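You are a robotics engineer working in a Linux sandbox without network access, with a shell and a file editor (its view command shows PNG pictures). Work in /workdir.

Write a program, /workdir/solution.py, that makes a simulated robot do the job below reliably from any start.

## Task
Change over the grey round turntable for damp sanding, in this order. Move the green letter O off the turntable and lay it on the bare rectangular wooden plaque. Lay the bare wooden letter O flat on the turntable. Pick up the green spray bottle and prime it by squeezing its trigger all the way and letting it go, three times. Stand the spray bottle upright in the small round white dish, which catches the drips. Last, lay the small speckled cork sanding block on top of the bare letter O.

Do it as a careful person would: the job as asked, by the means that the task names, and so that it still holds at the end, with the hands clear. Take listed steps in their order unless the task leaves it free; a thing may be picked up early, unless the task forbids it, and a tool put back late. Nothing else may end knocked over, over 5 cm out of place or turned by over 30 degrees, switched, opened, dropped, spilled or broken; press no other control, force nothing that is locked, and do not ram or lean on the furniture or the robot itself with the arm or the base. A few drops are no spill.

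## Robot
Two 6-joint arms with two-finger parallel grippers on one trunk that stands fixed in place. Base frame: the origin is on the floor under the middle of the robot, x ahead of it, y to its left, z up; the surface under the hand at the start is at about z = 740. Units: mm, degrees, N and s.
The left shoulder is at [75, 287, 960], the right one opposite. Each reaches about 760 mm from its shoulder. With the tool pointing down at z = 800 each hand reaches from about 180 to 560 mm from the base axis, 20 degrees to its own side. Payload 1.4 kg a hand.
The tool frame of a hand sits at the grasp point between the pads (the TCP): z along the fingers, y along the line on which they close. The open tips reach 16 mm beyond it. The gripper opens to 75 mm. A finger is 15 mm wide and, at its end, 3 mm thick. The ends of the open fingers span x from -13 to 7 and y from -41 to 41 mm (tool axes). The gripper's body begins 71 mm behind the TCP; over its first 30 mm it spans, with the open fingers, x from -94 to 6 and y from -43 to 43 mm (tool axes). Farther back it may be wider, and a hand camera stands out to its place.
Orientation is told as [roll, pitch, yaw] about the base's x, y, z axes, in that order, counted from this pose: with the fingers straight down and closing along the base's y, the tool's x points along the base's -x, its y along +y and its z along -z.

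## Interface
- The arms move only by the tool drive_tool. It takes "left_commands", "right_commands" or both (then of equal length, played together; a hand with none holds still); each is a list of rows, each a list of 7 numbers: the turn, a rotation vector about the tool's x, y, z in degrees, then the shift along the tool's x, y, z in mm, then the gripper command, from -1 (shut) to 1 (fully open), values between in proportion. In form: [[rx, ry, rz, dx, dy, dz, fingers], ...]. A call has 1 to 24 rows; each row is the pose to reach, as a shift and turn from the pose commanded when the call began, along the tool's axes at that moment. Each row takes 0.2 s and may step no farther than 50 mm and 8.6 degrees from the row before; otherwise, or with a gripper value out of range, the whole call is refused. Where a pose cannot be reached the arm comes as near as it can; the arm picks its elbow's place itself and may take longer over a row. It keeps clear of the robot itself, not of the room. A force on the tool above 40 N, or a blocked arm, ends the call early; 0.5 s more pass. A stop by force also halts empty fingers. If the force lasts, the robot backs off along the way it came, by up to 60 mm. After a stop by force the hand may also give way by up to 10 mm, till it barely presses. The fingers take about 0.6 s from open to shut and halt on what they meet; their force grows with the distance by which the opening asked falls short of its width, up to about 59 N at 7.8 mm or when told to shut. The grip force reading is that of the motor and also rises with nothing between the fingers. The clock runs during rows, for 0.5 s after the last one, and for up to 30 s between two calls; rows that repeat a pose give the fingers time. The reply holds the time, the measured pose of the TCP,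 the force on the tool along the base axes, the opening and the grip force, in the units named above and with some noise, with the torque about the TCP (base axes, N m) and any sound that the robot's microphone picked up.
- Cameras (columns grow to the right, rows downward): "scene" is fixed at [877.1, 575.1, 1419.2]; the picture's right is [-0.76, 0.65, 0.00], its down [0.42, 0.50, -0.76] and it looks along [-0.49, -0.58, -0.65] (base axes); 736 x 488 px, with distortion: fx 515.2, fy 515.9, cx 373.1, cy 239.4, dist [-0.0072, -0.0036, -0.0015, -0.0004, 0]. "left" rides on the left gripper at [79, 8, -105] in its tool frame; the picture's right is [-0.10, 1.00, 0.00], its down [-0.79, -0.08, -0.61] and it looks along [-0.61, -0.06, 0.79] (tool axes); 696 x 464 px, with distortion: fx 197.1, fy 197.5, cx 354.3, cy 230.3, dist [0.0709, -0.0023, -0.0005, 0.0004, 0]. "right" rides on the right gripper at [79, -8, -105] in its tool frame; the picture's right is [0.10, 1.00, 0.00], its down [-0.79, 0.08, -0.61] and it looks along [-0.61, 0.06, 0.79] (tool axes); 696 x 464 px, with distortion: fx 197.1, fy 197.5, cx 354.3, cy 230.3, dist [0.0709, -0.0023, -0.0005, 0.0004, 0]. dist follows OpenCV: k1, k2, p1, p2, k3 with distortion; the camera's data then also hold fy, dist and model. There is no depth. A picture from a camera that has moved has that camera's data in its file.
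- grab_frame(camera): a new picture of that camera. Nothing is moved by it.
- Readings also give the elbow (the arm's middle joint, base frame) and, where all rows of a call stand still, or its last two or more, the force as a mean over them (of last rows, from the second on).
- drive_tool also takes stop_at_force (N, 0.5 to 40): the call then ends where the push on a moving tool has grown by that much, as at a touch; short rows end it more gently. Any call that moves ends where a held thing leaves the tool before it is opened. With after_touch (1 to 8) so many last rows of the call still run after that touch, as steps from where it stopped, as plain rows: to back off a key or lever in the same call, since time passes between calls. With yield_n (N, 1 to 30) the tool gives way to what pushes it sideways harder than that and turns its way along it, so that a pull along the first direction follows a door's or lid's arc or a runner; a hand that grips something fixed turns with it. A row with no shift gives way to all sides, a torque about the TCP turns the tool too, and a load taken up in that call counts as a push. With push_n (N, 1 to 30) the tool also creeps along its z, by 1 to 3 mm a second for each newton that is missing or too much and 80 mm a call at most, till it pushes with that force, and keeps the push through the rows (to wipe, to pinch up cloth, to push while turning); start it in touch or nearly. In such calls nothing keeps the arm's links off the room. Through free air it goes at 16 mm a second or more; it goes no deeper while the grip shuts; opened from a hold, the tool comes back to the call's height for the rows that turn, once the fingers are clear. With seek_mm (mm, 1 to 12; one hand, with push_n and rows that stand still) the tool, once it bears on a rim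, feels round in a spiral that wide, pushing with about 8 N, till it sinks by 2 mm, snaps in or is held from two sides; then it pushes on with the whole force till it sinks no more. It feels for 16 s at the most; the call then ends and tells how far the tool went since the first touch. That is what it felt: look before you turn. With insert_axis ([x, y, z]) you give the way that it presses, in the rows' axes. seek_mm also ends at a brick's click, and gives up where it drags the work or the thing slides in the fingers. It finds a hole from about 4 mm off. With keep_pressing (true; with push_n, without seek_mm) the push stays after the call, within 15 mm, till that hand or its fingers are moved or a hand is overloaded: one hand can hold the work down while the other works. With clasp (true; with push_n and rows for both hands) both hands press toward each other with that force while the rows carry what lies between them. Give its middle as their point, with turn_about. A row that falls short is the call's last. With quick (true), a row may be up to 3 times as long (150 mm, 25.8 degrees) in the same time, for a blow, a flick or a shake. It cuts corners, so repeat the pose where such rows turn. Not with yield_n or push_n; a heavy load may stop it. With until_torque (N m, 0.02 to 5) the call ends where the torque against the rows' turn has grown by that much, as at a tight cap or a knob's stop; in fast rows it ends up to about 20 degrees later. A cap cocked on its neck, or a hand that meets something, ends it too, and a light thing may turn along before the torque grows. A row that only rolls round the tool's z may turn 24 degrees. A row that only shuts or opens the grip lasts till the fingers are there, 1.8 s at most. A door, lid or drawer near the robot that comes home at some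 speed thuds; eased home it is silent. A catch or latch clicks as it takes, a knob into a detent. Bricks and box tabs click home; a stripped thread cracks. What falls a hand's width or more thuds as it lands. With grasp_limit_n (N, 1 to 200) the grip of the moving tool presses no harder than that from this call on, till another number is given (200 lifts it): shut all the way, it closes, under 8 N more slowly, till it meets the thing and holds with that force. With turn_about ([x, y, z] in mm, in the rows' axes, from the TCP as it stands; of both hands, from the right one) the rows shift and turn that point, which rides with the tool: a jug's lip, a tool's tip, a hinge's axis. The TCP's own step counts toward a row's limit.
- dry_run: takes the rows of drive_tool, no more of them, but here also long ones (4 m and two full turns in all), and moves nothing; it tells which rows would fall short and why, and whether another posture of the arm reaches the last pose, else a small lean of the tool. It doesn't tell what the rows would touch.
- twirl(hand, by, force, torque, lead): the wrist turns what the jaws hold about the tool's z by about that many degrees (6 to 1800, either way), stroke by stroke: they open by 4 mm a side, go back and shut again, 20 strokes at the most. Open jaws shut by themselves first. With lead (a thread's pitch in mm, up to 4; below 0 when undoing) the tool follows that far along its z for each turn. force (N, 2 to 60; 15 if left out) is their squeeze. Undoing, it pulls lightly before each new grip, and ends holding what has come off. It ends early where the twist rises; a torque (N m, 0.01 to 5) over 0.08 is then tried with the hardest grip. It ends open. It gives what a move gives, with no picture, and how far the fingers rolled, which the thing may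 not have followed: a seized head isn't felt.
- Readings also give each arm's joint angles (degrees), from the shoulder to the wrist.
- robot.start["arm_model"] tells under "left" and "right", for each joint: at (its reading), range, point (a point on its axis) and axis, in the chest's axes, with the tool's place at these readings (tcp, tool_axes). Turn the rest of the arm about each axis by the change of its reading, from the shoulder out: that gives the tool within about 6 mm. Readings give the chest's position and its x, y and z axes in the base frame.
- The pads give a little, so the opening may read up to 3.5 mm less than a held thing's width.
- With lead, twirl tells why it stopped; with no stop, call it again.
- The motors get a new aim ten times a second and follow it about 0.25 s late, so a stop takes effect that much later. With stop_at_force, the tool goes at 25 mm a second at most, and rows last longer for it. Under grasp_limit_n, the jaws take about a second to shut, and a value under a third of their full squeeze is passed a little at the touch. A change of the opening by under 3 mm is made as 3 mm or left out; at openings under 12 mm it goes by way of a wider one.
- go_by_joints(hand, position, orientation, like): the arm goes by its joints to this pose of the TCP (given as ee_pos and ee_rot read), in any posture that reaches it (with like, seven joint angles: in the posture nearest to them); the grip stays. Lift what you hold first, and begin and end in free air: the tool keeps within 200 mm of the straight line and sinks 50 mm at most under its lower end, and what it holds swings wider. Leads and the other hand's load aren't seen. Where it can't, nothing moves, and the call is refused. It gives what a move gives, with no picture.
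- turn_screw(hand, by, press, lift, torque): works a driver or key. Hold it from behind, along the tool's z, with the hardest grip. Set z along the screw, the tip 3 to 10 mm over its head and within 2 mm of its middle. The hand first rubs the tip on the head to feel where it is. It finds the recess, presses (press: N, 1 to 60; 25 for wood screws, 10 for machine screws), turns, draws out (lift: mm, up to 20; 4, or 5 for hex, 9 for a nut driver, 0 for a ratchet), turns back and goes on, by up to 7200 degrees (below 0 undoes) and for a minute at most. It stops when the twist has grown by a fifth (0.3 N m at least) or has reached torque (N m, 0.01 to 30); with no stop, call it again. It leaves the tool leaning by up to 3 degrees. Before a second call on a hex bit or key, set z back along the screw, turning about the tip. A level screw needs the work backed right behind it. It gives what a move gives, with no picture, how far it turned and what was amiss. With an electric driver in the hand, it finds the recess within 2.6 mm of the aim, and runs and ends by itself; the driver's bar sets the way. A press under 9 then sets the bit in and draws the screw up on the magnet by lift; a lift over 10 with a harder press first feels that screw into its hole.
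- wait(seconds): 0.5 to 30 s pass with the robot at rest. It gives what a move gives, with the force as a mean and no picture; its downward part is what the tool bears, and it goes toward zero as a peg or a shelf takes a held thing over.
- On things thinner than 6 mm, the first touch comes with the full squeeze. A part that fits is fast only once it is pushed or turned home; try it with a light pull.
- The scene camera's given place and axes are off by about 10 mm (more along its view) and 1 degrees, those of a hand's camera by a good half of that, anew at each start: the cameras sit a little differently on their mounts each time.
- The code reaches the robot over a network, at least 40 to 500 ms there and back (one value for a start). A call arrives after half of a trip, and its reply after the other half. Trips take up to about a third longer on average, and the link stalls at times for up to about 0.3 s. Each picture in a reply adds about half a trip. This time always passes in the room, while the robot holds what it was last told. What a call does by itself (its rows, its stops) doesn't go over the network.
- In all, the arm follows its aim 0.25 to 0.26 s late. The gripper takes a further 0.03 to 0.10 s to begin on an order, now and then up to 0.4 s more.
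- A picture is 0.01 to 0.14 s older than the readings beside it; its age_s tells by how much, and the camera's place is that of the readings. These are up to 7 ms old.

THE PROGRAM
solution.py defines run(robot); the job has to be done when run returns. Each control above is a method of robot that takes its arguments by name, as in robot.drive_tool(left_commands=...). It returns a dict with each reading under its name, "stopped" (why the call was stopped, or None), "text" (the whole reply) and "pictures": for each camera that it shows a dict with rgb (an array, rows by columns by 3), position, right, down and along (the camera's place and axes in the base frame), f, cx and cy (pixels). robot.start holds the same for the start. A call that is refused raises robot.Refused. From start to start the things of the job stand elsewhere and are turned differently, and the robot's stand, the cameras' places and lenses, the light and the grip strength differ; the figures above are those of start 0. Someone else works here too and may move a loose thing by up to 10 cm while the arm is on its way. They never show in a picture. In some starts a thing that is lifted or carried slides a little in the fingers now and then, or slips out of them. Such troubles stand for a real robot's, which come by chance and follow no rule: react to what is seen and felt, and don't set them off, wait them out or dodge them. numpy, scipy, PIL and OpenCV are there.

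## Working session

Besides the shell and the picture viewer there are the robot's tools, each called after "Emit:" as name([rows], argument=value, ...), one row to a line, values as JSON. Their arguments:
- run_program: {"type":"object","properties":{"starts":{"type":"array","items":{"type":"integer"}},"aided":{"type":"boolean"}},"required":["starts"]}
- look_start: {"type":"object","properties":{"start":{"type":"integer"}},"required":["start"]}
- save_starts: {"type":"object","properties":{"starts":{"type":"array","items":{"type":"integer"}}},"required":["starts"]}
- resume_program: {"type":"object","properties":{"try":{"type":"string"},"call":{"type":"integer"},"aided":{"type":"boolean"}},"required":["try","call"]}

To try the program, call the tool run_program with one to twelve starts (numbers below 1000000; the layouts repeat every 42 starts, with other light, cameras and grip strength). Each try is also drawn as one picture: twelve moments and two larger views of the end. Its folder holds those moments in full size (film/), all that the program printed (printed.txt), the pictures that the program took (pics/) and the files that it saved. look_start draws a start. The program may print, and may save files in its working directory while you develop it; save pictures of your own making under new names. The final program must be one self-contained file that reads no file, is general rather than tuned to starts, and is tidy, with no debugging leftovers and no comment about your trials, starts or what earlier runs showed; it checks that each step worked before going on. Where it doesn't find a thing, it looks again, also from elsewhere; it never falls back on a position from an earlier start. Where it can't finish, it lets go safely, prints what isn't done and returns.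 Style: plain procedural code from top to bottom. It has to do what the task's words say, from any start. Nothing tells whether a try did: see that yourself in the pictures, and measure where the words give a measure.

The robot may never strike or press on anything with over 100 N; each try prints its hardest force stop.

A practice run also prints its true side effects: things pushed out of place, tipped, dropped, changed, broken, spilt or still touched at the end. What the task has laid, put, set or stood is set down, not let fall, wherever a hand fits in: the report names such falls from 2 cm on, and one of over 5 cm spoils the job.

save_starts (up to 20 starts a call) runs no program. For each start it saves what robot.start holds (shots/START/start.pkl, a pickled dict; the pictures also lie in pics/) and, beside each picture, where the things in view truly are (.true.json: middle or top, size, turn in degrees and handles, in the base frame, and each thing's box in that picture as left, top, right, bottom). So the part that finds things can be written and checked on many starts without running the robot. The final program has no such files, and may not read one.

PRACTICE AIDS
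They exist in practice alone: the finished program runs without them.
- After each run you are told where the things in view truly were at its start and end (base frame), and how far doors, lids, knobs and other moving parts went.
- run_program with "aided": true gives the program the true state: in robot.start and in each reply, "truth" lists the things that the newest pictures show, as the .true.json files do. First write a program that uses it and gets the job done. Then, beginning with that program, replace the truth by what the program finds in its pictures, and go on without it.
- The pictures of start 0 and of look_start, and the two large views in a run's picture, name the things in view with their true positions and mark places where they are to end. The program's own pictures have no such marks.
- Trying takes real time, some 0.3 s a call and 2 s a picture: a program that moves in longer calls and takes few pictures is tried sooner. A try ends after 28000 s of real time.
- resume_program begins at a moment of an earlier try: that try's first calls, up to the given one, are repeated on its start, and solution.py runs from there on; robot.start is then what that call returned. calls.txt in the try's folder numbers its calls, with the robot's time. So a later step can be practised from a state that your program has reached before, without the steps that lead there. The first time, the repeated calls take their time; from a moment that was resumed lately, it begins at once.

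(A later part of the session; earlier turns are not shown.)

```bash
cd /workdir; sed -n 1440,1911p solution.py
```

```text
    across, down = (local[..., k] / np.maximum(local[..., 2], 1) for k in (0, 1))
    shown = (ramp(np.abs(across), 1.4, 1) * ramp(down, -1.05, -0.85) * ramp(norm(local, axis=-1), 750, 300)
             * ramp(down - 0.5 * ramp(np.abs(across), 0.4, 1.1), 0, -0.2)
             * (1 - (unit(spots - cameras[:, None, :3, 3]) @ flank) ** 2))
    solids = obstacles(world, *(name for name in THINGS if name != "bottle")) + other_arm(world, hand)
    options = [(0, hand, None, None)]
    for k in np.argsort(-shown @ interest)[:25]:
        clear = shown[k] * ~hidden(solids, spots, cameras[k, :3, 3])
        options.append((clear @ interest, hand, poses[k], clear))
    return max(options, key=lambda option: option[0])


def go_and_see(world, hands, interest):
    """Brings a free hand to the best view of the table. Returns its picture and how well that shows each spot."""
    options = [best_view(world, hand, SPOTS, interest, 0 * UP) for hand in hands]
    _, hand, T, shown = max(options, key=lambda option: option[0])
    if T is None:
        raise RuntimeError("no place to look from")
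    travel(world, hand, T)
    set_fingers(world, hand, 75)
    return take_picture(world, hand), shown


def watch_bottle(world, hand):
    """Brings the free hand to where its camera sees the bottle's broad side and the dish below it, if it can."""
    bottle = thing_pose(world, "bottle")
    spots = np.vstack([apply(bottle, LOADS["bottle"][::2]), apply(thing_pose(world, "dish"), LOADS["dish"])])
    worth, _, T, _ = best_view(world, hand, spots, np.full(len(spots), 1 / len(spots)), bottle[:3, 0])
    if worth > 0.05:
        travel(world, hand, T)


def calibrate(world, hand):
    """Finds how a hand's camera sits, from a picture of the fingers against the room. Returns that view."""
    if tool_pose(world, hand)[2, 3] < HIGH - 45:
        set_fingers(world, hand, 20)
    if world["angles"][hand][2] > 150:
        unfold(world, hand)
    lift(world, hand, HIGH - tool_pose(world, hand)[2, 3])
    for heading in SIDE[hand] * np.array([5, 30, -15]):
        travel(world, hand, pointing([60, 300 * SIDE[hand], HIGH + 130] + 450 * turn("z", heading)[:, 0], heading, 72))
        set_fingers(world, hand, 75)
        view = take_picture(world, hand)
        belief, marks = fit(world["belief"], view, FINGERS)
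        if min(marks.get(name, (0, 0))[0] for name in FINGERS) > 0.25:
            world["belief"] = belief
            return view
    raise RuntimeError(f"the {hand} camera does not show the fingers")


def survey(world):
    """Finds every thing with two cameras, and charts what else stands on the table."""
    views, unseen = world["views"], np.ones(len(SPOTS))

    def doubtful():
        return [name for name in THINGS if len(world["witnesses"][name]) < 2]

    def examine(view):
        views.append(view)
        study(world, view, doubtful(), views)

    study(world, views[0], doubtful(), views)
    finger_views = [calibrate(world, hand) for hand in SIDE]
    for view in views[1:3]:
        study(world, view, doubtful(), views)
    for count in range(10):
        if count >= 3 and not doubtful():
            break
        places = world["belief"]["place"]
        sure = [T for name, T in places.items() if name not in doubtful()] or [pose([450, 0, TABLE])]
        interest = nearness([*places.values(), *sure], 90)
        if count and doubtful():
            interest = 0.4 * nearness(sure, 300) + 4 * nearness([places.get(name, sure[0]) for name in doubtful()], 50)
        view, shown = go_and_see(world, [list(SIDE)[count]] if count < 2 else SIDE, interest * unseen)
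        unseen *= 1 - 0.85 * shown
        examine(view)
        if count >= 2:
            park(world, OTHER[view["camera"]])
            examine(take_picture(world, "scene"))
    places, world["belief"] = world["belief"]["place"], first_belief()
    for view in finger_views:
        study(world, view)
    for name, T in places.items():
        world["belief"] = with_thing(world["belief"], name, T, RESTING)
    for view in views:
        study(world, view)
    missing = [name for name in THINGS if name not in places]
    if missing:
        raise RuntimeError("did not find the " + " nor the ".join(missing))
    chart_table(world)
    del views[1:]


def locate(world, *names):
    """Makes sure of where things are: by the scene camera, else from ever new places."""
    def missing():
        return [name for name in names if lost(world, name)]

    look(world, "scene", names)
    hands = [hand for hand in SIDE if not held(world, hand)]
    unseen = np.ones(len(SPOTS))
    for count in range(6):
        if not missing():
            return
        interest = nearness([thing_pose(world, name) for name in missing()], 70 + 50 * count)
        view, shown = go_and_see(world, hands, interest * unseen)
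        unseen *= 1 - 0.7 * shown
        study(world, view, missing(), [view] * (count > 1))
        if missing() and count % 2:
            for hand in hands:
                park(world, hand)
            view = take_picture(world, "scene")
            study(world, view, missing(), [view] * (count > 1))
    if missing():
        raise RuntimeError("lost sight of the " + " and the ".join(missing()))


# ---------------------------------------------------------------- taking and laying

STROKES = 3
PULLED = 38, 54  # the opening across the collar and a trigger that is pulled all the way


def home_in(world, hand, target, way, tolerance, names, cameras):
    """Brings a tool in line with target(), which each picture makes surer, and a short way before it."""
    for count in range(6):
        glide(world, hand, pose(way) @ target())
        for camera in cameras * (count % 2 == 0):
            look(world, camera, names)
        T, now = target(), tool_pose(world, hand)
        miss = norm(np.cross(T[:3, 3] - now[:3, 3], unit(way)))
        if miss < tolerance * (1 + 0.2 * count) and apart(T, now)[1] < 2 + 0.4 * count:
            return
        if miss > 35:
            break
    raise RuntimeError(f"the {hand} hand did not come in line with the {names[-1]}")


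def pick(world, hand, name, grasp):
    """Grips a thing and lifts it. The hand comes from above, or along its fingers to see more of a tall thing."""
    park(world, OTHER[hand])
    planned, opening = thing_pose(world, name), OPENINGS[name]
    way = -1.3 * (planned @ grasp)[:3, 2]
    if name != "bottle" or posture_cost(world, hand, planned @ grasp, 75, obstacles(world, name), HOVER * way) > 12:
        way = UP
    travel(world, hand, pose(HOVER * way) @ planned @ grasp)
    set_fingers(world, hand, opening)
    if name not in look(world, hand, [name]):
        look(world, "scene", [name])
    if lost(world, name) or np.max(apart(planned, thing_pose(world, name))) > 16:
        raise RuntimeError(f"the {name} is not where it was")
    world["failed grasps"][name].append(grasp)
    home_in(world, hand, lambda: thing_pose(world, name) @ grasp, 35 * way, 3, [name], [hand])
    world["touched"].add(name)
    if feel(world, hand, thing_pose(world, name) @ grasp) > 7:
        raise RuntimeError(f"the fingers did not get down round the {name}")
    set_fingers(world, hand, 0)
    if not -7 < world["width"][hand] - WIDTHS[name] < 12:
        set_fingers(world, hand, opening)
        raise RuntimeError(f"the fingers missed the {name}")
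    world["taken at"][hand], world["attempts"] = tool_pose(world, hand), 0
    hold = inv(squared(inv(thing_pose(world, name)) @ tool_pose(world, hand)))
    world["belief"] = with_thing(world["belief"], name, hold, GRIPPED, hand)
    lift(world, hand, HOVER - 10)
    world["failed grasps"][name].pop()
    look(world, "scene" if name == "bottle" else hand, [name])


def best_end(world, hand, name, ends, inertia):
    """Of some poses for a held thing, the one that suits the way it is held, or None.

    Where reach is short it may come down a little aslant, and pivots level between the pads.
    """
    grasp, now = inv(world["belief"]["place"][name]), thing_pose(world, name)
    change = norm(ends[0][:, :2, 3] - now[:2, 3], axis=1) + 2 * apart(ends[0], now)[1]
    slants = np.array([0, -3, 3] if name == "bottle" else [0, -4, 4, -8, 8])
    poses = ends[0] @ twist(np.outer(slants, [0, 0, 0, *grasp[:3, 1]]))[:, None]
    cost = np.concatenate([laying_cost(world, hand, name, grasp[None], (slanted, ends[1])) for slanted in poses])
    cost = cost + inertia * change + np.abs(slants)[:, None]
    return poses.reshape(-1, 4, 4)[cost.argmin()] if np.isfinite(cost.min(initial=np.inf)) else None


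def set_down(world, hand, name, ends, target=None):
    """Lays a held thing in one of the poses that ends() gives. Returns False if none is in reach.

    On a free spot, a flat thing that has slid round in the fingers may touch down early with one end.
    """
    world["attempts"] += 1
    slack = {"dish": 4, None: 7 if name == "bottle" else 12 * world["attempts"]}.get(target, 7)
    names = [name, target] if target else [name]
    cameras = ["scene", OTHER[hand]] if target == "dish" else ["scene" if name == "bottle" else hand]

    def base():
        return thing_pose(world, target) if target else np.eye(4)

    for count in range(4):
        end = best_end(world, hand, name, ends(), 0.03 if count else 0.002)
        if end is None:
            return False
        if count and np.max(apart(raised(end, HOVER), thing_pose(world, name))) < 22:
            break
        park(world, OTHER[hand])
        travel(world, hand, raised(end, HOVER) @ inv(world["belief"]["place"][name]))
        look(world, cameras[0], names)
        locate(world, *names[1:])
    if target == "dish":
        watch_bottle(world, OTHER[hand])
    end = inv(base()) @ end

    def tool_goal():
        return base() @ end @ inv(world["belief"]["place"][name])

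    for height, tolerance in {"dish": [(33, 2.5), (11, 1.5)], "plaque": [(45, 2.5)]}.get(target, [(33, 4)]):
        home_in(world, hand, tool_goal, height * UP, tolerance, names, cameras)
    if feel(world, hand, raised(tool_goal(), 3)) < (6 if target == "dish" else 14):
        glide(world, hand, raised(tool_goal(), -13), 3, easing=True)
    if target == "dish":
        look(world, OTHER[hand], names)
    floor = (base() @ end)[2, 3]
    if apply(thing_pose(world, name), LOADS[name])[:, 2].min() > floor + slack:
        raise RuntimeError(f"the {name} met something before it was down")
    if thing_pose(world, name)[2, 3] < floor - 9:
        world["off table"] = np.maximum(world["off table"], 60 - norm(FIELD[..., :2] - (base() @ end)[:2, 3], axis=-1))
        raise RuntimeError(f"the {name} found no rest")
    let_go(world, hand, level(thing_pose(world, name), floor))
    return True


def let_go(world, hand, T=None):
    """Takes the strain out of the arm, so that it does not spring, then opens the fingers and rises."""
    name = held(world, hand)
    count_as_put_down(world, name, T)
    drive(world, hand, [forward(hand, world["angles"][hand])[0]] * 2)
    set_fingers(world, hand, min(75, world["width"][hand] + (40 if name == "bottle" else 20)))
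    glide(world, hand, raised(tool_pose(world, hand), HOVER))
    look(world, hand, [name])


def put_back(world, hand):
    """Sets a held thing down where it was taken, the way it is held, and distrusts that grasp."""
    name = held(world, hand)
    world["failed grasps"][name].append(inv(world["belief"]["place"][name]))
    travel(world, hand, raised(world["taken at"][hand], HOVER))
    feel(world, hand, world["taken at"][hand])
    glide(world, hand, raised(tool_pose(world, hand), -8), 3, easing=True)
    let_go(world, hand)


def put_aside(world, hand, name, spot=None):
    """Sets a held thing on a free spot: the one given, else the nearest, else the one it came from."""
    def ends():
        poses, cost = free_spots(world, name)
        return poses, cost + np.max(apart(poses, thing_pose(world, name) if spot is None else spot), 0) / 10

    if not set_down(world, hand, name, ends):
        put_back(world, hand)


def put_down_all(world, but=None):
    for hand in SIDE:
        if held(world, hand) not in (None, but):
            put_aside(world, hand, held(world, hand))


def take(world, name, onward_cost):
    """Picks a thing up in a way that suits its next use, after shifting it if need be. Returns the hand."""
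    for _ in range(3):
        _, hand, grasp, spot = plan(world, name, onward_cost)
        if hand is None:
            break
        pick(world, hand, name, grasp)
        if spot is None:
            return hand
        put_aside(world, hand, name, spot)
        locate(world, name)
    raise RuntimeError(f"no grasp of the {name} will do")


def stand_bottle_aside(world):
    """Stands the bottle, which has to be moved later anyway, out of the arms' ways."""
    locate(world, "bottle")
    spots = spots_out_of_the_way(world)
    hand = take(world, "bottle", cheapest_laying(world, "bottle", spots))
    put_aside(world, hand, "bottle", best_end(world, hand, "bottle", spots, 0.002))
    locate(world, "bottle")


def push_on(world, name, target):
    """Pushes an O that had to be laid well short of its target's middle farther on."""
    gain, hand, first, last, pushed = best_push(world, name, target)
    if gain < 10:
        return
    park(world, OTHER[hand])
    set_fingers(world, hand, 0)
    travel(world, hand, raised(thing_pose(world, name) @ first, HOVER))
    home_in(world, hand, lambda: thing_pose(world, name) @ first, 35 * UP, 3, [name], [hand])
    T = thing_pose(world, name)
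    if feel(world, hand, T @ first) < 7 and feel(world, hand, T @ last) < 12:
        count_as_put_down(world, name, T @ pushed)
    glide(world, hand, T @ first)
    glide(world, hand, raised(T @ first, HOVER))
    set_fingers(world, hand, 75)
    look(world, hand, [name])
    locate(world, target, name)


def rests_on(world, name, target):
    """Whether a thing has been laid on its target, not let fall there, and lies well.

    The lean allowed grows a little with many tries, and so that a thing once passed is left alone.
    """
    if world["belief"]["holder"][name] or not world["layings"][name]:
        return False
    lean, T = lean_of(thing_pose(world, name)), inv(thing_pose(world, target)) @ thing_pose(world, name)
    room = {"plaque": (70, 45), "turntable": (55, 55), "dish": (12, 12), "bare O": (28, 35)}[target]
    upright = lean < max(5, 2 + 1.5 * world["layings"][name]) + 2.5 * (name in world["passed"])
    return upright and abs(T[2, 3] - TOPS[target]) < 7 and (np.abs(T[:2, 3]) < room).all()


def bring(world, name, target):
    """Lays a thing on its target, unless it lies well there already, and sees that it stays.

    A hold with which that has failed twice is given up for a new one.
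    """
    put_down_all(world, but=name if world["attempts"] < 2 else None)
    hand = world["belief"]["holder"][name]
    if not hand:
        locate(world, target, name)
        if rests_on(world, name, target):
            return
        if "bottle" not in world["touched"] and bottle_in_the_way(world, name, target):
            stand_bottle_aside(world)
        hand = take(world, name, cheapest_laying(world, name, goals(world, name, target)))
    if not set_down(world, hand, name, lambda: goals(world, name, target, fine=True), target):
        put_aside(world, hand, name)
        raise RuntimeError(f"the {name} has to be held in another way")
    world["layings"][name] += 1
    locate(world, target, name)
    if target == "plaque" and rests_on(world, name, target):
        push_on(world, name, target)
    if not rests_on(world, name, target):
        world["aim off"][name] += 25 * thing_pose(world, name)[:3, 2] * [1, 1, 0]  # it leans away from what it rides on
        raise RuntimeError(f"the {name} does not rest well on the {target}")
    world["passed"].add(name)


# ---------------------------------------------------------------- priming

def squeeze_trigger(world, hand):
    """Pulls the trigger and lets it go. Tells whether it went all the way and came back."""
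    widths = []
    for opening in (0, 75):
        world["opening"][hand] = opening
        drive(world, hand, [world["aim"][hand]] * 6)
        widths.append(world["width"][hand])
    return PULLED[0] < widths[0] < PULLED[1] and widths[1] > 70


def prime(world):
    """One hand holds the bottle up by its head while the other works the trigger."""
    holder = world["belief"]["holder"]["bottle"]
    if not holder:
        locate(world, "dish", "bottle")
        standing = cheapest_laying(world, "bottle", goals(world, "bottle", "dish"))
        holder = take(world, "bottle", lambda arm, grasps: (priming_options(world, arm, grasps)[0]
                                                            + np.minimum(standing(arm, grasps), REGRASP + 2)))
    hand, grasp = OTHER[holder], inv(world["belief"]["place"]["bottle"])
    cost, place, squeeze = (column[0] for column in priming_options(world, holder, grasp[None]))
    if not np.isfinite(cost):
        put_aside(world, holder, "bottle")
        raise RuntimeError("the bottle has to be held in another way")
    park(world, hand)
    travel(world, holder, place @ grasp)
    look(world, "scene", ["bottle"])

    def tool_goal():
        return thing_pose(world, "bottle") @ squeeze

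    set_fingers(world, hand, 75)
    travel(world, hand, tool_goal() @ pose([0, 0, -RUN_IN]))
    look(world, hand, ["bottle"])
    try:
        home_in(world, hand, tool_goal, -42 * tool_goal()[:3, 2], 2.5, ["bottle"], [hand])
        while world["strokes"] < STROKES:
            if feel(world, hand, tool_goal()) > 7:
                raise RuntimeError("the fingers did not get round the trigger")
            if not squeeze_trigger(world, hand):
                raise RuntimeError("the trigger was not pulled all the way")
            world["strokes"] += 1
    finally:
        set_fingers(world, hand, 75)
        glide(world, hand, tool_pose(world, hand) @ pose([0, 0, -RUN_IN]))
    look(world, hand, ["bottle"])


# ---------------------------------------------------------------- the job

def get_clear(world):
    """After trouble: fingers let go of what they grip by mistake, and a hand that is low among the things comes up."""
    for hand in SIDE:
        if not held(world, hand) and world["width"][hand] > world["opening"][hand] + 5:
            set_fingers(world, hand, min(75, world["width"][hand] + 24))
        gap = path_cost(world, hand, forward(hand, world["angles"][hand][None])[0])[1]
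        if tool_pose(world, hand)[2, 3] < HIGH and gap < 15:
            lift(world, hand, 45)


def persist(world, tries, step, *arguments):
    """Tries a step until it works, and tells whether it did."""
    for count in range(tries):
        try:
            if count:
                get_clear(world)
            step(world, *arguments)
            return True
        except (RuntimeError, ValueError, world["robot"].Refused) as trouble:
            print("Trouble:", trouble)
    return False


def rest(world):
    """Sets down whatever is held, where it came from if nothing else works, and takes both hands clear."""
    persist(world, 2, put_down_all)
    for hand in SIDE:
        if held(world, hand):
            put_back(world, hand)
        park(world, hand)


def check_all(world):
    """With the hands out of the way, sees that everything is still in its place, and puts it back if not."""
    rest(world)
    for name, target in PLACES.items():
        bring(world, name, target)


def first_world(robot):
    """All that the program keeps: the belief, the arms' readings and commands, maps, and what has been done."""
    aims = {hand: read_pose(robot.start, hand) for hand in SIDE}
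    pictures = robot.start["pictures"]
    world = {"robot": robot, "belief": first_belief(), "angles": {}, "width": {}, "aim": aims,
             "opening": dict.fromkeys(SIDE, 75), "parked": set(), "touched": set(), "dropped": set(),
             "passed": set(), "taken at": {}, "attempts": 0, "strokes": 0,
             "aim off": {name: np.zeros(3) for name in THINGS},
             "mount": {hand: inv(aims[hand]) @ picture_pose(pictures[hand]) for hand in SIDE},
             "layings": dict.fromkeys(THINGS, 0), "credit": dict.fromkeys(THINGS, 0),
             "witnesses": {name: set() for name in THINGS},
             "failed grasps": {name: [] for name in THINGS}, "dice": np.random.default_rng(0),
             **dict.fromkeys(("clutter gap", "outside", "off table"), np.zeros(FIELD.shape[:2]))}
    note(world, robot.start)
    world["views"] = [prepare(world, camera, pictures[camera]) for camera in ("scene", *SIDE)]
    world["last angles"] = dict(world["angles"])
    return world


PLACES = {"green O": "plaque", "bare O": "turntable", "bottle": "dish", "block": "bare O"}
STEPS = [("find the things", survey),
         ("lay the green O on the plaque", bring, "green O", "plaque"),
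         ("lay the bare O on the turntable", bring, "bare O", "turntable"),
         ("prime the bottle", prime),
         ("stand the bottle in the dish", bring, "bottle", "dish"),
         ("lay the block on the bare O", bring, "block", "bare O"),
         ("check that all of it holds", check_all)]


def run(robot):
    world = first_world(robot)
    todo = list(STEPS)
    while todo and persist(world, 7, *todo[0][1:]):
        todo.pop(0)
    persist(world, 3, rest)
    print("Not done: " + "; ".join(step[0] for step in todo) if todo else "The turntable is changed over.")
```

Emit:
run_program(starts=[3038,3039,3040,3041,3042,3043,3044,3045,3046,3047,3048,3049])

```text
start 3038: the program ran to its end; ended at 516 s after 331 calls; force stops 0; side effects: none; picture: runs/055_start3038/film.png
truly, at the start (base frame, mm): ring letter middle [637.0, -146.0, 813.0], turned 59.0 degrees; bare plaque middle [699.0, 43.0, 749.0], turned -32.0 degrees; bare oh letter middle [415.0, -235.0, 755.0], turned 140.0 degrees; banding wheel top top [636.0, -127.0, 798.0], turned -135.0 degrees; water mister middle [540.0, 228.0, 852.0], turned 123.0 degrees; small spray bottle trigger middle [557.0, 203.0, 920.0], turned to -0.0 degrees (shut 0.0, open 20.0); mixing dish middle [760.0, 279.0, 754.0], turned 133.0 degrees; sanding block middle [430.0, 30.0, 755.0], turned 59.0 degrees; jar lid middle [355.0, -589.0, 819.0], turned 160.0 degrees; mosaic letter middle [171.0, -421.0, 755.0], turned -135.0 degrees; stencilled tee letter middle [257.0, -329.0, 755.0], turned -135.0 degrees; sage paint jar middle [355.0, -589.0, 782.0], turned 160.0 degrees; tub lid middle [117.0, -596.0, 789.0], turned 171.0 degrees; grey paintbrush middle [492.0, -496.0, 746.0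], turned -57.0 degrees; black paintbrush middle [298.0, -753.0, 829.0], turned -174.0 degrees; crumpled glove middle [458.0, -613.0, 746.0]
truly, at the end (base frame, mm): ring letter middle [683.0, 51.0, 773.0], turned 59.0 degrees; bare plaque middle [700.0, 43.0, 749.0], turned -32.0 degrees; bare oh letter middle [638.0, -126.0, 813.0], turned 109.0 degrees; banding wheel top top [636.0, -127.0, 798.0], turned -138.0 degrees; water mister middle [765.0, 278.0, 862.0], turned 179.0 degrees; small spray bottle trigger middle [791.0, 278.0, 932.0], turned to -0.0 degrees (shut 0.0, open 20.0); mixing dish middle [763.0, 278.0, 754.0], turned 135.0 degrees; sanding block middle [642.0, -126.0, 844.0], turned 21.0 degrees; jar lid middle [355.0, -589.0, 819.0], turned 160.0 degrees; tub lid middle [117.0, -596.0, 789.0], turned 171.0 degrees; sage paint jar middle [355.0, -589.0, 782.0], turned 160.0 degrees; mosaic letter middle [171.0, -421.0, 755.0], turned -135.0 degrees; black paintbrush middle [298.0, -753.0, 829.0], turned -174.0 degrees; stencilled tee letter middle [257.0, -329.0, 755.0], turned -135.0 degrees; jar lid middle [149.0, -739.0, 805.0], turned -142.0 degrees; bottle cap middle [208.0, -846.0, 934.0], turned -164.0 degrees
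truly, parts that move: small spray bottle trigger turns from 0 (shut) to 20 (open) degrees: -0 at the start, -0 to 20 on the way, -0 at the end; banding wheel head turns from 0 (shut) to 360 (open) degrees: 0 at the start, -3.2 to 0 on the way, -3.2 at the end; glue gun trigger turns from 0 (shut) to 22 (open) degrees: -0 at the start, -0 to -0 on the way, -0 at the end
Trouble: the bottle has to be held in another way
The turntable is changed over.

start 3039: the program ran to its end; ended at 679 s after 465 calls; force stops 0; side effects: none; picture: runs/055_start3039/film.png
truly, at the start (base frame, mm): ring letter middle [549.0, -184.0, 813.0], turned -163.0 degrees; bare plaque middle [675.0, -66.0, 749.0], turned 121.0 degrees; bare oh letter middle [238.0, -168.0, 755.0], turned 38.0 degrees; banding wheel top top [566.0, -198.0, 798.0], turned -135.0 degrees; water mister middle [416.0, -90.0, 852.0], turned 84.0 degrees; small spray bottle trigger middle [413.0, -121.0, 920.0], turned to -0.0 degrees (shut 0.0, open 20.0); mixing dish middle [610.0, 287.0, 754.0], turned 172.0 degrees; sanding block middle [321.0, 75.0, 755.0], turned -133.0 degrees; jar lid middle [284.0, -659.0, 819.0], turned 160.0 degrees; stencilled tee letter middle [187.0, -400.0, 755.0], turned -135.0 degrees; mosaic letter middle [100.0, -492.0, 755.0], turned -135.0 degrees; sage paint jar middle [284.0, -659.0, 782.0], turned 160.0 degrees; tub lid middle [46.0, -667.0, 789.0], turned 171.0 degrees; grey paintbrush middle [421.0, -567.0, 746.0], turned -57.0 degrees; filler tub middle [46.0, -667.0, 765.0], turned 171.0 degrees; crumpled glove middle [387.0, -684.0, 746.0]
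truly, at the end (base frame, mm): ring letter middle [681.0, -57.0, 773.0], turned -144.0 degrees; bare plaque middle [677.0, -68.0, 749.0], turned 121.0 degrees; bare oh letter middle [566.0, -199.0, 813.0], turned -71.0 degrees; banding wheel top top [566.0, -198.0, 798.0], turned -127.0 degrees; water mister middle [614.0, 288.0, 861.0], turned 178.0 degrees; small spray bottle trigger middle [645.0, 287.0, 929.0], turned to -0.0 degrees (shut 0.0, open 20.0); mixing dish middle [606.0, 288.0, 754.0], turned 171.0 degrees; sanding block middle [574.0, -200.0, 844.0], turned -165.0 degrees; jar lid middle [284.0, -659.0, 819.0], turned 160.0 degrees; stencilled tee letter middle [187.0, -400.0, 755.0], turned -135.0 degrees; sage paint jar middle [284.0, -659.0, 782.0], turned 160.0 degrees; mosaic letter middle [100.0, -492.0, 755.0], turned -135.0 degrees; grey paintbrush middle [421.0, -567.0, 746.0], turned -57.0 degrees; tub lid middle [46.0, -667.0, 789.0], turned 171.0 degrees; crumpled glove middle [387.0, -684.0, 746.0]; filler tub middle [46.0, -667.0, 765.0], turned 171.0 degrees
truly, parts that move: small spray bottle trigger turns from 0 (shut) to 20 (open) degrees: -0 at the start, -0 to 20 on the way, -0 at the end; banding wheel head turns from 0 (shut) to 360 (open) degrees: -0 at the start, -0.7 to 7.6 on the way, 7.6 at the end; glue gun trigger turns from 0 (shut) to 22 (open) degrees: -0 at the start, -0 to -0 on the way, -0 at the end
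Trouble: the bottle does not rest well on the dish
Trouble: the right hand did not come in line with the block
The turntable is changed over.

start 3040: the program ran to its end; ended at 443 s after 267 calls; force stops 0; side effects: none; picture: runs/055_start3040/film.png
truly, at the start (base frame, mm): ring letter middle [687.0, -8.0, 813.0], turned 15.0 degrees; bare plaque middle [604.0, 153.0, 749.0], turned -176.0 degrees; bare oh letter middle [601.0, -290.0, 755.0], turned -164.0 degrees; banding wheel top top [690.0, -40.0, 798.0], turned -90.0 degrees; water mister middle [348.0, -23.0, 852.0], turned 143.0 degrees; small spray bottle trigger middle [372.0, -42.0, 920.0], turned to -0.0 degrees (shut 0.0, open 20.0); mixing dish middle [467.0, 321.0, 754.0], turned -118.0 degrees; sanding block middle [366.0, -184.0, 755.0], turned 49.0 degrees
truly, at the end (base frame, mm): ring letter middle [609.0, 153.0, 773.0], turned 95.0 degrees; bare plaque middle [605.0, 153.0, 749.0], turned -175.0 degrees; bare oh letter middle [691.0, -37.0, 813.0], turned -97.0 degrees; banding wheel top top [690.0, -40.0, 798.0], turned -90.0 degrees; water mister middle [476.0, 323.0, 862.0], turned -168.0 degrees; small spray bottle trigger middle [506.0, 330.0, 930.0], turned to -0.0 degrees (shut 0.0, open 20.0); mixing dish middle [468.0, 321.0, 754.0], turned -118.0 degrees; sanding block middle [697.0, -35.0, 844.0], turned 20.0 degrees; stencilled serif letter middle [463.0, -743.0, 755.0], turned -90.0 degrees; mosaic letter middle [568.0, -577.0, 755.0], turned -90.0 degrees
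truly, parts that move: small spray bottle trigger turns from 0 (shut) to 20 (open) degrees: -0 at the start, -0 to 20 on the way, -0 at the end; banding wheel head turns from 0 (shut) to 360 (open) degrees: -0 at the start, -3.4 to 2.6 on the way, -0.5 at the end; glue gun trigger turns from 0 (shut) to 22 (open) degrees: -0 at the start, -0 to -0 on the way, -0 at the end
The turntable is changed over.

start 3041: the program ran to its end; ended at 453 s after 252 calls; force stops 0; side effects: none; picture: runs/055_start3041/film.png
truly, at the start (base frame, mm): ring letter middle [614.0, -175.0, 813.0], turned -104.0 degrees; bare plaque middle [678.0, 1.0, 749.0], turned -56.0 degrees; bare oh letter middle [312.0, -156.0, 755.0], turned 55.0 degrees; banding wheel top top [601.0, -163.0, 798.0], turned -135.0 degrees; water mister middle [431.0, 112.0, 852.0], turned 122.0 degrees; small spray bottle trigger middle [447.0, 87.0, 920.0], turned to -0.0 degrees (shut 0.0, open 20.0); mixing dish middle [598.0, 304.0, 754.0], turned -120.0 degrees; sanding block middle [332.0, 37.0, 755.0], turned -135.0 degrees; jar lid middle [319.0, -624.0, 819.0], turned 160.0 degrees; stencilled tee letter middle [222.0, -365.0, 755.0], turned -135.0 degrees; mosaic letter middle [135.0, -457.0, 755.0], turned -135.0 degrees; sage paint jar middle [319.0, -624.0, 782.0], turned 160.0 degrees; grey paintbrush middle [457.0, -532.0, 746.0], turned -57.0 degrees; tub lid middle [81.0, -632.0, 789.0], turned 171.0 degrees; filler tub middle [81.0, -632.0, 765.0], turned 171.0 degrees; crumpled glove middle [423.0, -648.0, 746.0]
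truly, at the end (base frame, mm): ring letter middle [676.0, 15.0, 773.0], turned -72.0 degrees; bare plaque middle [679.0, 1.0, 749.0], turned -57.0 degrees; bare oh letter middle [602.0, -162.0, 813.0], turned 103.0 degrees; water mister middle [608.0, 305.0, 861.0], turned -179.0 degrees; small spray bottle trigger middle [639.0, 306.0, 929.0], turned to -0.0 degrees (shut 0.0, open 20.0); mixing dish middle [599.0, 304.0, 754.0], turned -120.0 degrees; sanding block middle [606.0, -162.0, 844.0], turned -168.0 degrees; jar lid middle [319.0, -624.0, 819.0], turned 160.0 degrees; sage paint jar middle [319.0, -624.0, 782.0], turned 160.0 degrees; mosaic letter middle [135.0, -457.0, 755.0], turned -135.0 degrees; stencilled tee letter middle [222.0, -365.0, 755.0], turned -135.0 degrees; tub lid middle [81.0, -632.0, 789.0], turned 171.0 degrees; filler tub middle [81.0, -632.0, 765.0], turned 171.0 degrees; black paintbrush middle [263.0, -789.0, 829.0], turned -174.0 degrees; grey paintbrush middle [457.0, -532.0, 746.0], turned -57.0 degrees; jar lid middle [114.0, -775.0, 805.0], turned -142.0 degrees
truly, parts that move: small spray bottle trigger turns from 0 (shut) to 20 (open) degrees: -0 at the start, -0 to 20 on the way, -0 at the end; banding wheel head turns from 0 (shut) to 360 (open) degrees: 0 at the start, -1.6 to 0 on the way, -0.6 at the end
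The turntable is changed over.

start 3042: the program ran to its end; ended at 481 s after 312 calls; force stops 0; side effects: none; picture: runs/055_start3042/film.png
truly, at the start (base frame, mm): ring letter middle [570.0, -164.0, 813.0], turned 52.0 degrees; bare plaque middle [689.0, 22.0, 749.0], turned -44.0 degrees; bare oh letter middle [283.0, -160.0, 755.0], turned -81.0 degrees; banding wheel top top [601.0, -163.0, 798.0], turned -135.0 degrees; water mister middle [494.0, 97.0, 852.0], turned -58.0 degrees; small spray bottle trigger middle [478.0, 123.0, 920.0], turned to -0.0 degrees (shut 0.0, open 20.0); mixing dish middle [655.0, 289.0, 754.0], turned 43.0 degrees; sanding block middle [406.0, 14.0, 755.0], turned 156.0 degrees; jar lid middle [319.0, -624.0, 819.0], turned 160.0 degrees; stencilled tee letter middle [222.0, -365.0, 755.0], turned -135.0 degrees; mosaic letter middle [135.0, -457.0, 755.0], turned -135.0 degrees; sage paint jar middle [319.0, -624.0, 782.0], turned 160.0 degrees; tub lid middle [81.0, -632.0, 789.0], turned 171.0 degrees; grey paintbrush middle [457.0, -532.0, 746.0], turned -57.0 degrees; filler tub middle [81.0, -632.0, 765.0], turned 171.0 degrees; crumpled glove middle [423.0, -648.0, 746.0]
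truly, at the end (base frame, mm): ring letter middle [689.0, 25.0, 773.0], turned 121.0 degrees; bare plaque middle [691.0, 23.0, 749.0], turned -44.0 degrees; bare oh letter middle [601.0, -163.0, 813.0], turned 37.0 degrees; water mister middle [648.0, 288.0, 861.0], turned 0.0 degrees; small spray bottle trigger middle [617.0, 287.0, 929.0], turned to -0.0 degrees (shut 0.0, open 20.0); mixing dish middle [656.0, 289.0, 754.0], turned 43.0 degrees; sanding block middle [601.0, -165.0, 844.0], turned 145.0 degrees; jar lid middle [319.0, -624.0, 819.0], turned 160.0 degrees; sage paint jar middle [319.0, -624.0, 782.0], turned 160.0 degrees; mosaic letter middle [135.0, -457.0, 755.0], turned -135.0 degrees; stencilled tee letter middle [222.0, -365.0, 755.0], turned -135.0 degrees; tub lid middle [81.0, -632.0, 789.0], turned 171.0 degrees; filler tub middle [81.0, -632.0, 765.0], turned 171.0 degrees; black paintbrush middle [263.0, -789.0, 829.0], turned -174.0 degrees; grey paintbrush middle [457.0, -532.0, 746.0], turned -57.0 degrees; jar lid middle [114.0, -775.0, 805.0], turned -142.0 degrees
truly, parts that move: small spray bottle trigger turns from 0 (shut) to 20 (open) degrees: -0 at the start, -0 to 20 on the way, -0 at the end; banding wheel head turns from 0 (shut) to 360 (open) degrees: -0 at the start, -3.5 to 0.1 on the way, 0 at the end
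The turntable is changed over.

start 3043: the program ran to its end; ended at 755 s after 427 calls; force stops 0; side effects: none; picture: runs/055_start3043/film.png
truly, at the start (base frame, mm): ring letter middle [597.0, -148.0, 813.0], turned -51.0 degrees; bare plaque middle [703.0, -20.0, 749.0], turned 151.0 degrees; bare oh letter middle [342.0, -216.0, 755.0], turned 157.0 degrees; banding wheel top top [601.0, -163.0, 798.0], turned -135.0 degrees; water mister middle [437.0, -7.0, 852.0], turned 46.0 degrees; small spray bottle trigger middle [415.0, -29.0, 920.0], turned to -0.0 degrees (shut 0.0, open 20.0); mixing dish middle [634.0, 167.0, 754.0], turned 52.0 degrees; sanding block middle [330.0, 13.0, 755.0], turned -115.0 degrees; stencilled tee letter middle [222.0, -365.0, 755.0], turned -135.0 degrees; banding wheel head middle [601.0, -163.0, 792.0], turned to -0.0 degrees (shut 0.0, open 360.0); banding wheel middle [601.0, -163.0, 762.0], turned -135.0 degrees; mosaic letter middle [135.0, -457.0, 755.0], turned -135.0 degrees
truly, at the end (base frame, mm): ring letter middle [710.0, -13.0, 773.0], turned -85.0 degrees; bare plaque middle [703.0, -20.0, 749.0], turned 151.0 degrees; bare oh letter middle [601.0, -164.0, 813.0], turned 134.0 degrees; water mister middle [640.0, 168.0, 861.0], turned 172.0 degrees; small spray bottle trigger middle [672.0, 166.0, 929.0], turned to -0.0 degrees (shut 0.0, open 20.0); mixing dish middle [631.0, 167.0, 754.0], turned 52.0 degrees; sanding block middle [605.0, -164.0, 844.0], turned -139.0 degrees; jar lid middle [319.0, -624.0, 819.0], turned 160.0 degrees; sage paint jar middle [319.0, -624.0, 782.0], turned 160.0 degrees; mosaic letter middle [135.0, -457.0, 755.0], turned -135.0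 degrees; tub lid middle [81.0, -632.0, 789.0], turned 171.0 degrees; stencilled tee letter middle [222.0, -365.0, 755.0], turned -135.0 degrees; filler tub middle [81.0, -632.0, 765.0], turned 171.0 degrees; black paintbrush middle [263.0, -789.0, 829.0], turned -174.0 degrees; jar lid middle [114.0, -775.0, 805.0], turned -142.0 degrees; grey paintbrush middle [457.0, -532.0, 746.0], turned -57.0 degrees
truly, parts that move: small spray bottle trigger turns from 0 (shut) to 20 (open) degrees: -0 at the start, -0 to 20 on the way, -0 at the end; banding wheel head turns from 0 (shut) to 360 (open) degrees: -0 at the start, -0.2 to 2.3 on the way, 2.3 at the end
Going on from the last command: it found no way there; nothing moved
Trouble: the bare O is not where it was
Trouble: the bottle does not rest well on the dish
The turntable is changed over.

start 3044: the program ran to its end; ended at 560 s after 273 calls; force stops 0; side effects: none; picture: runs/055_start3044/film.png
truly, at the start (base frame, mm): ring letter middle [568.0, -155.0, 813.0], turned -130.0 degrees; bare plaque middle [692.0, -3.0, 749.0], turned -49.0 degrees; bare oh letter middle [382.0, -233.0, 755.0], turned -119.0 degrees; banding wheel top top [601.0, -163.0, 798.0], turned -135.0 degrees; water mister middle [468.0, 97.0, 852.0], turned 120.0 degrees; small spray bottle trigger middle [483.0, 71.0, 920.0], turned to -0.0 degrees (shut 0.0, open 20.0); mixing dish middle [576.0, 201.0, 754.0], turned -15.0 degrees; sanding block middle [298.0, -28.0, 755.0], turned -158.0 degrees; jar lid middle [319.0, -624.0, 819.0], turned 160.0 degrees; stencilled tee letter middle [222.0, -365.0, 755.0], turned -135.0 degrees; mosaic letter middle [135.0, -457.0, 755.0], turned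 -135.0 degrees; sage paint jar middle [319.0, -624.0, 782.0], turned 160.0 degrees; tub lid middle [81.0, -632.0, 789.0], turned 171.0 degrees; grey paintbrush middle [457.0, -532.0, 746.0], turned -57.0 degrees; filler tub middle [81.0, -632.0, 765.0], turned 171.0 degrees; crumpled glove middle [423.0, -648.0, 746.0]
truly, at the end (base frame, mm): ring letter middle [685.0, 10.0, 773.0], turned -124.0 degrees; bare plaque middle [693.0, -4.0, 749.0], turned -49.0 degrees; bare oh letter middle [601.0, -164.0, 813.0], turned -76.0 degrees; water mister middle [585.0, 198.0, 862.0], turned 164.0 degrees; small spray bottle trigger middle [614.0, 189.0, 929.0], turned to -0.0 degrees (shut 0.0, open 20.0); mixing dish middle [576.0, 201.0, 754.0], turned -15.0 degrees; sanding block middle [604.0, -166.0, 844.0], turned -168.0 degrees; jar lid middle [319.0, -624.0, 819.0], turned 160.0 degrees; sage paint jar middle [319.0, -624.0, 782.0], turned 160.0 degrees; mosaic letter middle [135.0, -457.0, 755.0], turned -135.0 degrees; stencilled tee letter middle [222.0, -365.0, 755.0], turned -135.0 degrees; tub lid middle [81.0, -632.0, 789.0], turned 171.0 degrees; filler tub middle [81.0, -632.0, 765.0], turned 171.0 degrees; black paintbrush middle [263.0, -789.0, 829.0], turned -174.0 degrees; grey paintbrush middle [457.0, -532.0, 746.0], turned -57.0 degrees; jar lid middle [114.0, -775.0, 805.0], turned -142.0 degrees
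truly, parts that move: small spray bottle trigger turns from 0 (shut) to 20 (open) degrees: -0 at the start, -0 to 20 on the way, -0 at the end; banding wheel head turns from 0 (shut) to 360 (open) degrees: -0 at the start, -3.3 to -0 on the way, -1.5 at the end
Trouble: the bare O is not where it was
The turntable is changed over.

start 3045: the program ran to its end; ended at 511 s after 281 calls; force stops 0; side effects: none; picture: runs/055_start3045/film.png
truly, at the start (base frame, mm): ring letter middle [559.0, 341.0, 813.0], turned -3.0 degrees; bare plaque middle [573.0, 530.0, 749.0], turned 158.0 degrees; bare oh letter middle [325.0, 153.0, 755.0], turned -97.0 degrees; banding wheel top top [540.0, 360.0, 798.0], turned -90.0 degrees; water mister middle [356.0, 547.0, 852.0], turned -175.0 degrees; small spray bottle trigger middle [387.0, 549.0, 920.0], turned to -0.0 degrees (shut 0.0, open 20.0); mixing dish middle [207.0, 560.0, 754.0], turned 178.0 degrees; sanding block middle [218.0, 351.0, 755.0], turned 145.0 degrees; tub lid middle [504.0, -339.0, 789.0], turned -144.0 degrees; stencilled serif letter middle [313.0, -343.0, 755.0], turned -90.0 degrees; filler tub middle [504.0, -339.0, 765.0], turned -144.0 degrees; mosaic letter middle [418.0, -177.0, 755.0], turned -90.0 degrees; daisy letter middle [438.0, -476.0, 758.0], turned -90.0 degrees; jar lid middle [628.0, -417.0, 805.0], turned -97.0 degrees; mint paint jar middle [628.0, -417.0, 775.0], turned -97.0 degrees; stencilled tee letter middle [415.0, -51.0, 755.0], turned -90.0 degrees
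truly, at the end (base frame, mm): ring letter middle [568.0, 535.0, 773.0], turned -100.0 degrees; bare plaque middle [575.0, 531.0, 749.0], turned 158.0 degrees; bare oh letter middle [540.0, 359.0, 813.0], turned -96.0 degrees; banding wheel top top [540.0, 360.0, 798.0], turned -89.0 degrees; water mister middle [217.0, 559.0, 861.0], turned -176.0 degrees; small spray bottle trigger middle [248.0, 560.0, 929.0], turned to -0.0 degrees (shut 0.0, open 20.0); mixing dish middle [208.0, 560.0, 754.0], turned 178.0 degrees; sanding block middle [540.0, 359.0, 844.0], turned 79.0 degrees; stencilled serif letter middle [313.0, -343.0, 755.0], turned -90.0 degrees; daisy letter middle [438.0, -476.0, 758.0], turned -90.0 degrees; flowered mug middle [511.0, -645.0, 791.0], turned -154.0 degrees; tub lid middle [504.0, -339.0, 789.0], turned -144.0 degrees; filler tub middle [504.0, -339.0, 765.0], turned -144.0 degrees; banding wheel head middle [540.0, 360.0, 792.0], turned to 1.1 degrees (shut 0.0, open 360.0); patterned dish middle [252.0, -814.0, 750.0], turned 166.0 degrees; bare aitch letter middle [490.0, 685.0, 755.0], turned -93.0 degrees
truly, parts that move: small spray bottle trigger turns from 0 (shut) to 20 (open) degrees: -0 at the start, -0 to 20 on the way, -0 at the end; banding wheel head turns from 0 (shut) to 360 (open) degrees: 0 at the start, 0 to 1.7 on the way, 1.1 at the end
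The turntable is changed over.

start 3046: the program ran to its end; ended at 429 s after 256 calls; force stops 0; side effects: none; picture: runs/055_start3046/film.png
truly, at the start (base frame, mm): ring letter middle [618.0, -157.0, 813.0], turned 34.0 degrees; bare plaque middle [663.0, 13.0, 749.0], turned 126.0 degrees; bare oh letter middle [368.0, -181.0, 755.0], turned 58.0 degrees; banding wheel top top [601.0, -163.0, 798.0], turned -135.0 degrees; water mister middle [381.0, 55.0, 852.0], turned 125.0 degrees; small spray bottle trigger middle [399.0, 30.0, 920.0], turned to -0.0 degrees (shut 0.0, open 20.0); mixing dish middle [595.0, 211.0, 754.0], turned -124.0 degrees; sanding block middle [481.0, -33.0, 755.0], turned 132.0 degrees; stencilled tee letter middle [222.0, -365.0, 755.0], turned -135.0 degrees; banding wheel head middle [601.0, -163.0, 792.0], turned to 0.0 degrees (shut 0.0, open 360.0); mosaic letter middle [135.0, -457.0, 755.0], turned -135.0 degrees; banding wheel middle [601.0, -163.0, 762.0], turned -135.0 degrees
truly, at the end (base frame, mm): ring letter middle [662.0, 14.0, 773.0], turned 68.0 degrees; bare plaque middle [664.0, 13.0, 749.0], turned 126.0 degrees; bare oh letter middle [600.0, -164.0, 813.0], turned 109.0 degrees; water mister middle [604.0, 208.0, 862.0], turned 175.0 degrees; small spray bottle trigger middle [634.0, 205.0, 930.0], turned to -0.0 degrees (shut 0.0, open 20.0); mixing dish middle [596.0, 211.0, 754.0], turned -125.0 degrees; sanding block middle [603.0, -165.0, 844.0], turned -162.0 degrees; jar lid middle [319.0, -624.0, 819.0], turned 160.0 degrees; sage paint jar middle [319.0, -624.0, 782.0], turned 160.0 degrees; mosaic letter middle [135.0, -457.0, 755.0], turned -135.0 degrees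; tub lid middle [81.0, -632.0, 789.0], turned 171.0 degrees; stencilled tee letter middle [222.0, -365.0, 755.0], turned -135.0 degrees; filler tub middle [81.0, -632.0, 765.0], turned 171.0 degrees; black paintbrush middle [262.0, -789.0, 829.0], turned -174.0 degrees; grey paintbrush middle [457.0, -532.0, 746.0], turned -57.0 degrees; jar lid middle [113.0, -775.0, 805.0], turned -142.0 degrees
truly, parts that move: small spray bottle trigger turns from 0 (shut) to 20 (open) degrees: -0 at the start, -0 to 20 on the way, -0 at the end; banding wheel head turns from 0 (shut) to 360 (open) degrees: 0 at the start, -0.1 to 2.7 on the way, 2.7 at the end
The turntable is changed over.

start 3047: the program ran to its end; ended at 700 s after 398 calls; force stops 0; side effects: none; picture: runs/055_start3047/film.png
truly, at the start (base frame, mm): ring letter middle [643.0, -114.0, 813.0], turned 136.0 degrees; bare plaque middle [678.0, 97.0, 749.0], turned 135.0 degrees; bare oh letter middle [295.0, -87.0, 755.0], turned -174.0 degrees; banding wheel top top [636.0, -127.0, 798.0], turned -135.0 degrees; water mister middle [380.0, 69.0, 852.0], turned 56.0 degrees; small spray bottle trigger middle [363.0, 44.0, 920.0], turned to -0.0 degrees (shut 0.0, open 20.0); mixing dish middle [612.0, 302.0, 754.0], turned -105.0 degrees; sanding block middle [486.0, -31.0, 755.0], turned -100.0 degrees; jar lid middle [355.0, -589.0, 819.0], turned 160.0 degrees; mosaic letter middle [170.0, -421.0, 755.0], turned -135.0 degrees; stencilled tee letter middle [257.0, -330.0, 755.0], turned -135.0 degrees; sage paint jar middle [355.0, -589.0, 782.0], turned 160.0 degrees; tub lid middle [117.0, -596.0, 789.0], turned 171.0 degrees; filler tub middle [117.0,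 -596.0, 765.0], turned 171.0 degrees; black paintbrush middle [298.0, -753.0, 829.0], turned -174.0 degrees; grey paintbrush middle [492.0, -497.0, 746.0], turned -57.0 degrees
truly, at the end (base frame, mm): ring letter middle [675.0, 100.0, 773.0], turned 45.0 degrees; bare plaque middle [678.0, 97.0, 749.0], turned 135.0 degrees; bare oh letter middle [637.0, -128.0, 813.0], turned 133.0 degrees; water mister middle [621.0, 302.0, 862.0], turned -180.0 degrees; small spray bottle trigger middle [652.0, 302.0, 930.0], turned to -0.0 degrees (shut 0.0, open 20.0); mixing dish middle [613.0, 302.0, 754.0], turned -105.0 degrees; sanding block middle [642.0, -128.0, 844.0], turned -159.0 degrees; jar lid middle [355.0, -589.0, 819.0], turned 160.0 degrees; tub lid middle [117.0, -596.0, 789.0], turned 171.0 degrees; sage paint jar middle [355.0, -589.0, 782.0], turned 160.0 degrees; mosaic letter middle [170.0, -421.0, 755.0], turned -135.0 degrees; filler tub middle [117.0, -596.0, 765.0], turned 171.0 degrees; black paintbrush middle [298.0, -753.0, 829.0], turned -174.0 degrees; jar lid middle [149.0, -739.0, 805.0], turned -142.0 degrees; stencilled tee letter middle [257.0, -330.0, 755.0], turned -135.0 degrees; bottle cap middle [207.0, -846.0, 934.0], turned -164.0 degrees
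truly, parts that move: small spray bottle trigger turns from 0 (shut) to 20 (open) degrees: -0 at the start, -0 to 20 on the way, -0 at the end; banding wheel head turns from 0 (shut) to 360 (open) degrees: -0 at the start, -0 to 1.5 on the way, 1.5 at the end
Trouble: the bottle slipped out of the left hand
The turntable is changed over.

start 3048: the program ran to its end; ended at 461 s after 271 calls; force stops 0; side effects: none; picture: runs/055_start3048/film.png
truly, at the start (base frame, mm): ring letter middle [585.0, -169.0, 813.0], turned 136.0 degrees; bare plaque middle [689.0, 8.0, 749.0], turned -55.0 degrees; bare oh letter middle [356.0, -228.0, 755.0], turned 52.0 degrees; banding wheel top top [601.0, -163.0, 798.0], turned -135.0 degrees; water mister middle [422.0, 76.0, 852.0], turned -25.0 degrees; small spray bottle trigger middle [394.0, 90.0, 920.0], turned to -0.0 degrees (shut 0.0, open 20.0); mixing dish middle [588.0, 222.0, 754.0], turned -106.0 degrees; sanding block middle [489.0, -57.0, 755.0], turned -34.0 degrees; jar lid middle [319.0, -624.0, 819.0], turned 160.0 degrees; sage paint jar middle [319.0, -624.0, 782.0], turned 160.0 degrees; stencilled tee letter middle [222.0, -365.0, 755.0], turned -135.0 degrees; mosaic letter middle [135.0, -457.0, 755.0], turned -135.0 degrees; grey paintbrush middle [457.0, -532.0, 746.0], turned -57.0 degrees; black paintbrush middle [262.0, -789.0, 829.0], turned -174.0 degrees; crumpled glove middle [423.0, -648.0, 746.0]; rinse tub middle [245.0, -799.0, 804.0], turned -167.0 degrees
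truly, at the end (base frame, mm): ring letter middle [691.0, 5.0, 773.0], turned 36.0 degrees; bare plaque middle [689.0, 8.0, 749.0], turned -55.0 degrees; bare oh letter middle [603.0, -162.0, 813.0], turned 92.0 degrees; banding wheel top top [601.0, -163.0, 798.0], turned -127.0 degrees; water mister middle [578.0, 221.0, 861.0], turned -16.0 degrees; small spray bottle trigger middle [546.0, 226.0, 928.0], turned to -0.0 degrees (shut 0.0, open 20.0); mixing dish middle [589.0, 222.0, 754.0], turned -106.0 degrees; sanding block middle [609.0, -165.0, 844.0], turned -2.0 degrees; jar lid middle [319.0, -624.0, 819.0], turned 160.0 degrees; sage paint jar middle [319.0, -624.0, 782.0], turned 160.0 degrees; mosaic letter middle [135.0, -457.0, 755.0], turned -135.0 degrees; stencilled tee letter middle [222.0, -365.0, 755.0], turned -135.0 degrees; tub lid middle [81.0, -632.0, 789.0], turned 171.0 degrees; filler tub middle [81.0, -632.0, 765.0], turned 171.0 degrees; black paintbrush middle [262.0, -789.0, 829.0], turned -174.0 degrees; grey paintbrush middle [457.0, -532.0, 746.0], turned -57.0 degrees
truly, parts that move: small spray bottle trigger turns from 0 (shut) to 20 (open) degrees: -0 at the start, -0 to 20 on the way, -0 at the end; banding wheel head turns from 0 (shut) to 360 (open) degrees: -0 at the start, -0.2 to 8.4 on the way, 8.4 at the end
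The turntable is changed over.

start 3049: the program ran to its end; ended at 478 s after 266 calls; force stops 0; side effects: none; picture: runs/055_start3049/film.png
truly, at the start (base frame, mm): ring letter middle [687.0, -18.0, 813.0], turned -42.0 degrees; bare plaque middle [635.0, 137.0, 749.0], turned 4.0 degrees; bare oh letter middle [587.0, -224.0, 755.0], turned 28.0 degrees; banding wheel top top [690.0, -40.0, 798.0], turned -90.0 degrees; water mister middle [367.0, 63.0, 852.0], turned -174.0 degrees; small spray bottle trigger middle [398.0, 66.0, 920.0], turned to -0.0 degrees (shut 0.0, open 20.0); mixing dish middle [442.0, 345.0, 754.0], turned -60.0 degrees; sanding block middle [511.0, -54.0, 755.0], turned 173.0 degrees; banding wheel head middle [690.0, -40.0, 792.0], turned to -0.0 degrees (shut 0.0, open 360.0)
truly, at the end (base frame, mm): ring letter middle [636.0, 138.0, 773.0], turned -86.0 degrees; bare plaque middle [636.0, 137.0, 749.0], turned 4.0 degrees; bare oh letter middle [678.0, -39.0, 813.0], turned 91.0 degrees; water mister middle [453.0, 345.0, 861.0], turned 178.0 degrees; small spray bottle trigger middle [485.0, 344.0, 928.0], turned to -0.0 degrees (shut 0.0, open 20.0); mixing dish middle [443.0, 345.0, 754.0], turned -61.0 degrees; sanding block middle [685.0, -34.0, 844.0], turned -162.0 degrees; stencilled serif letter middle [463.0, -743.0, 755.0], turned -90.0 degrees; mosaic letter middle [568.0, -577.0, 755.0], turned -90.0 degrees
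truly, parts that move: small spray bottle trigger turns from 0 (shut) to 20 (open) degrees: -0 at the start, -0 to 20 on the way, -0 at the end; banding wheel head turns from 0 (shut) to 360 (open) degrees: -0 at the start, -0.9 to 0.9 on the way, -0.9 at the end; glue gun trigger turns from 0 (shut) to 22 (open) degrees: -0 at the start, -0 to -0 on the way, -0 at the end; glue gun switch slides from 0 (shut) to 16 (open) mm: 0 at the start, 0 to 0 on the way, 0 at the end
The turntable is changed over.
```

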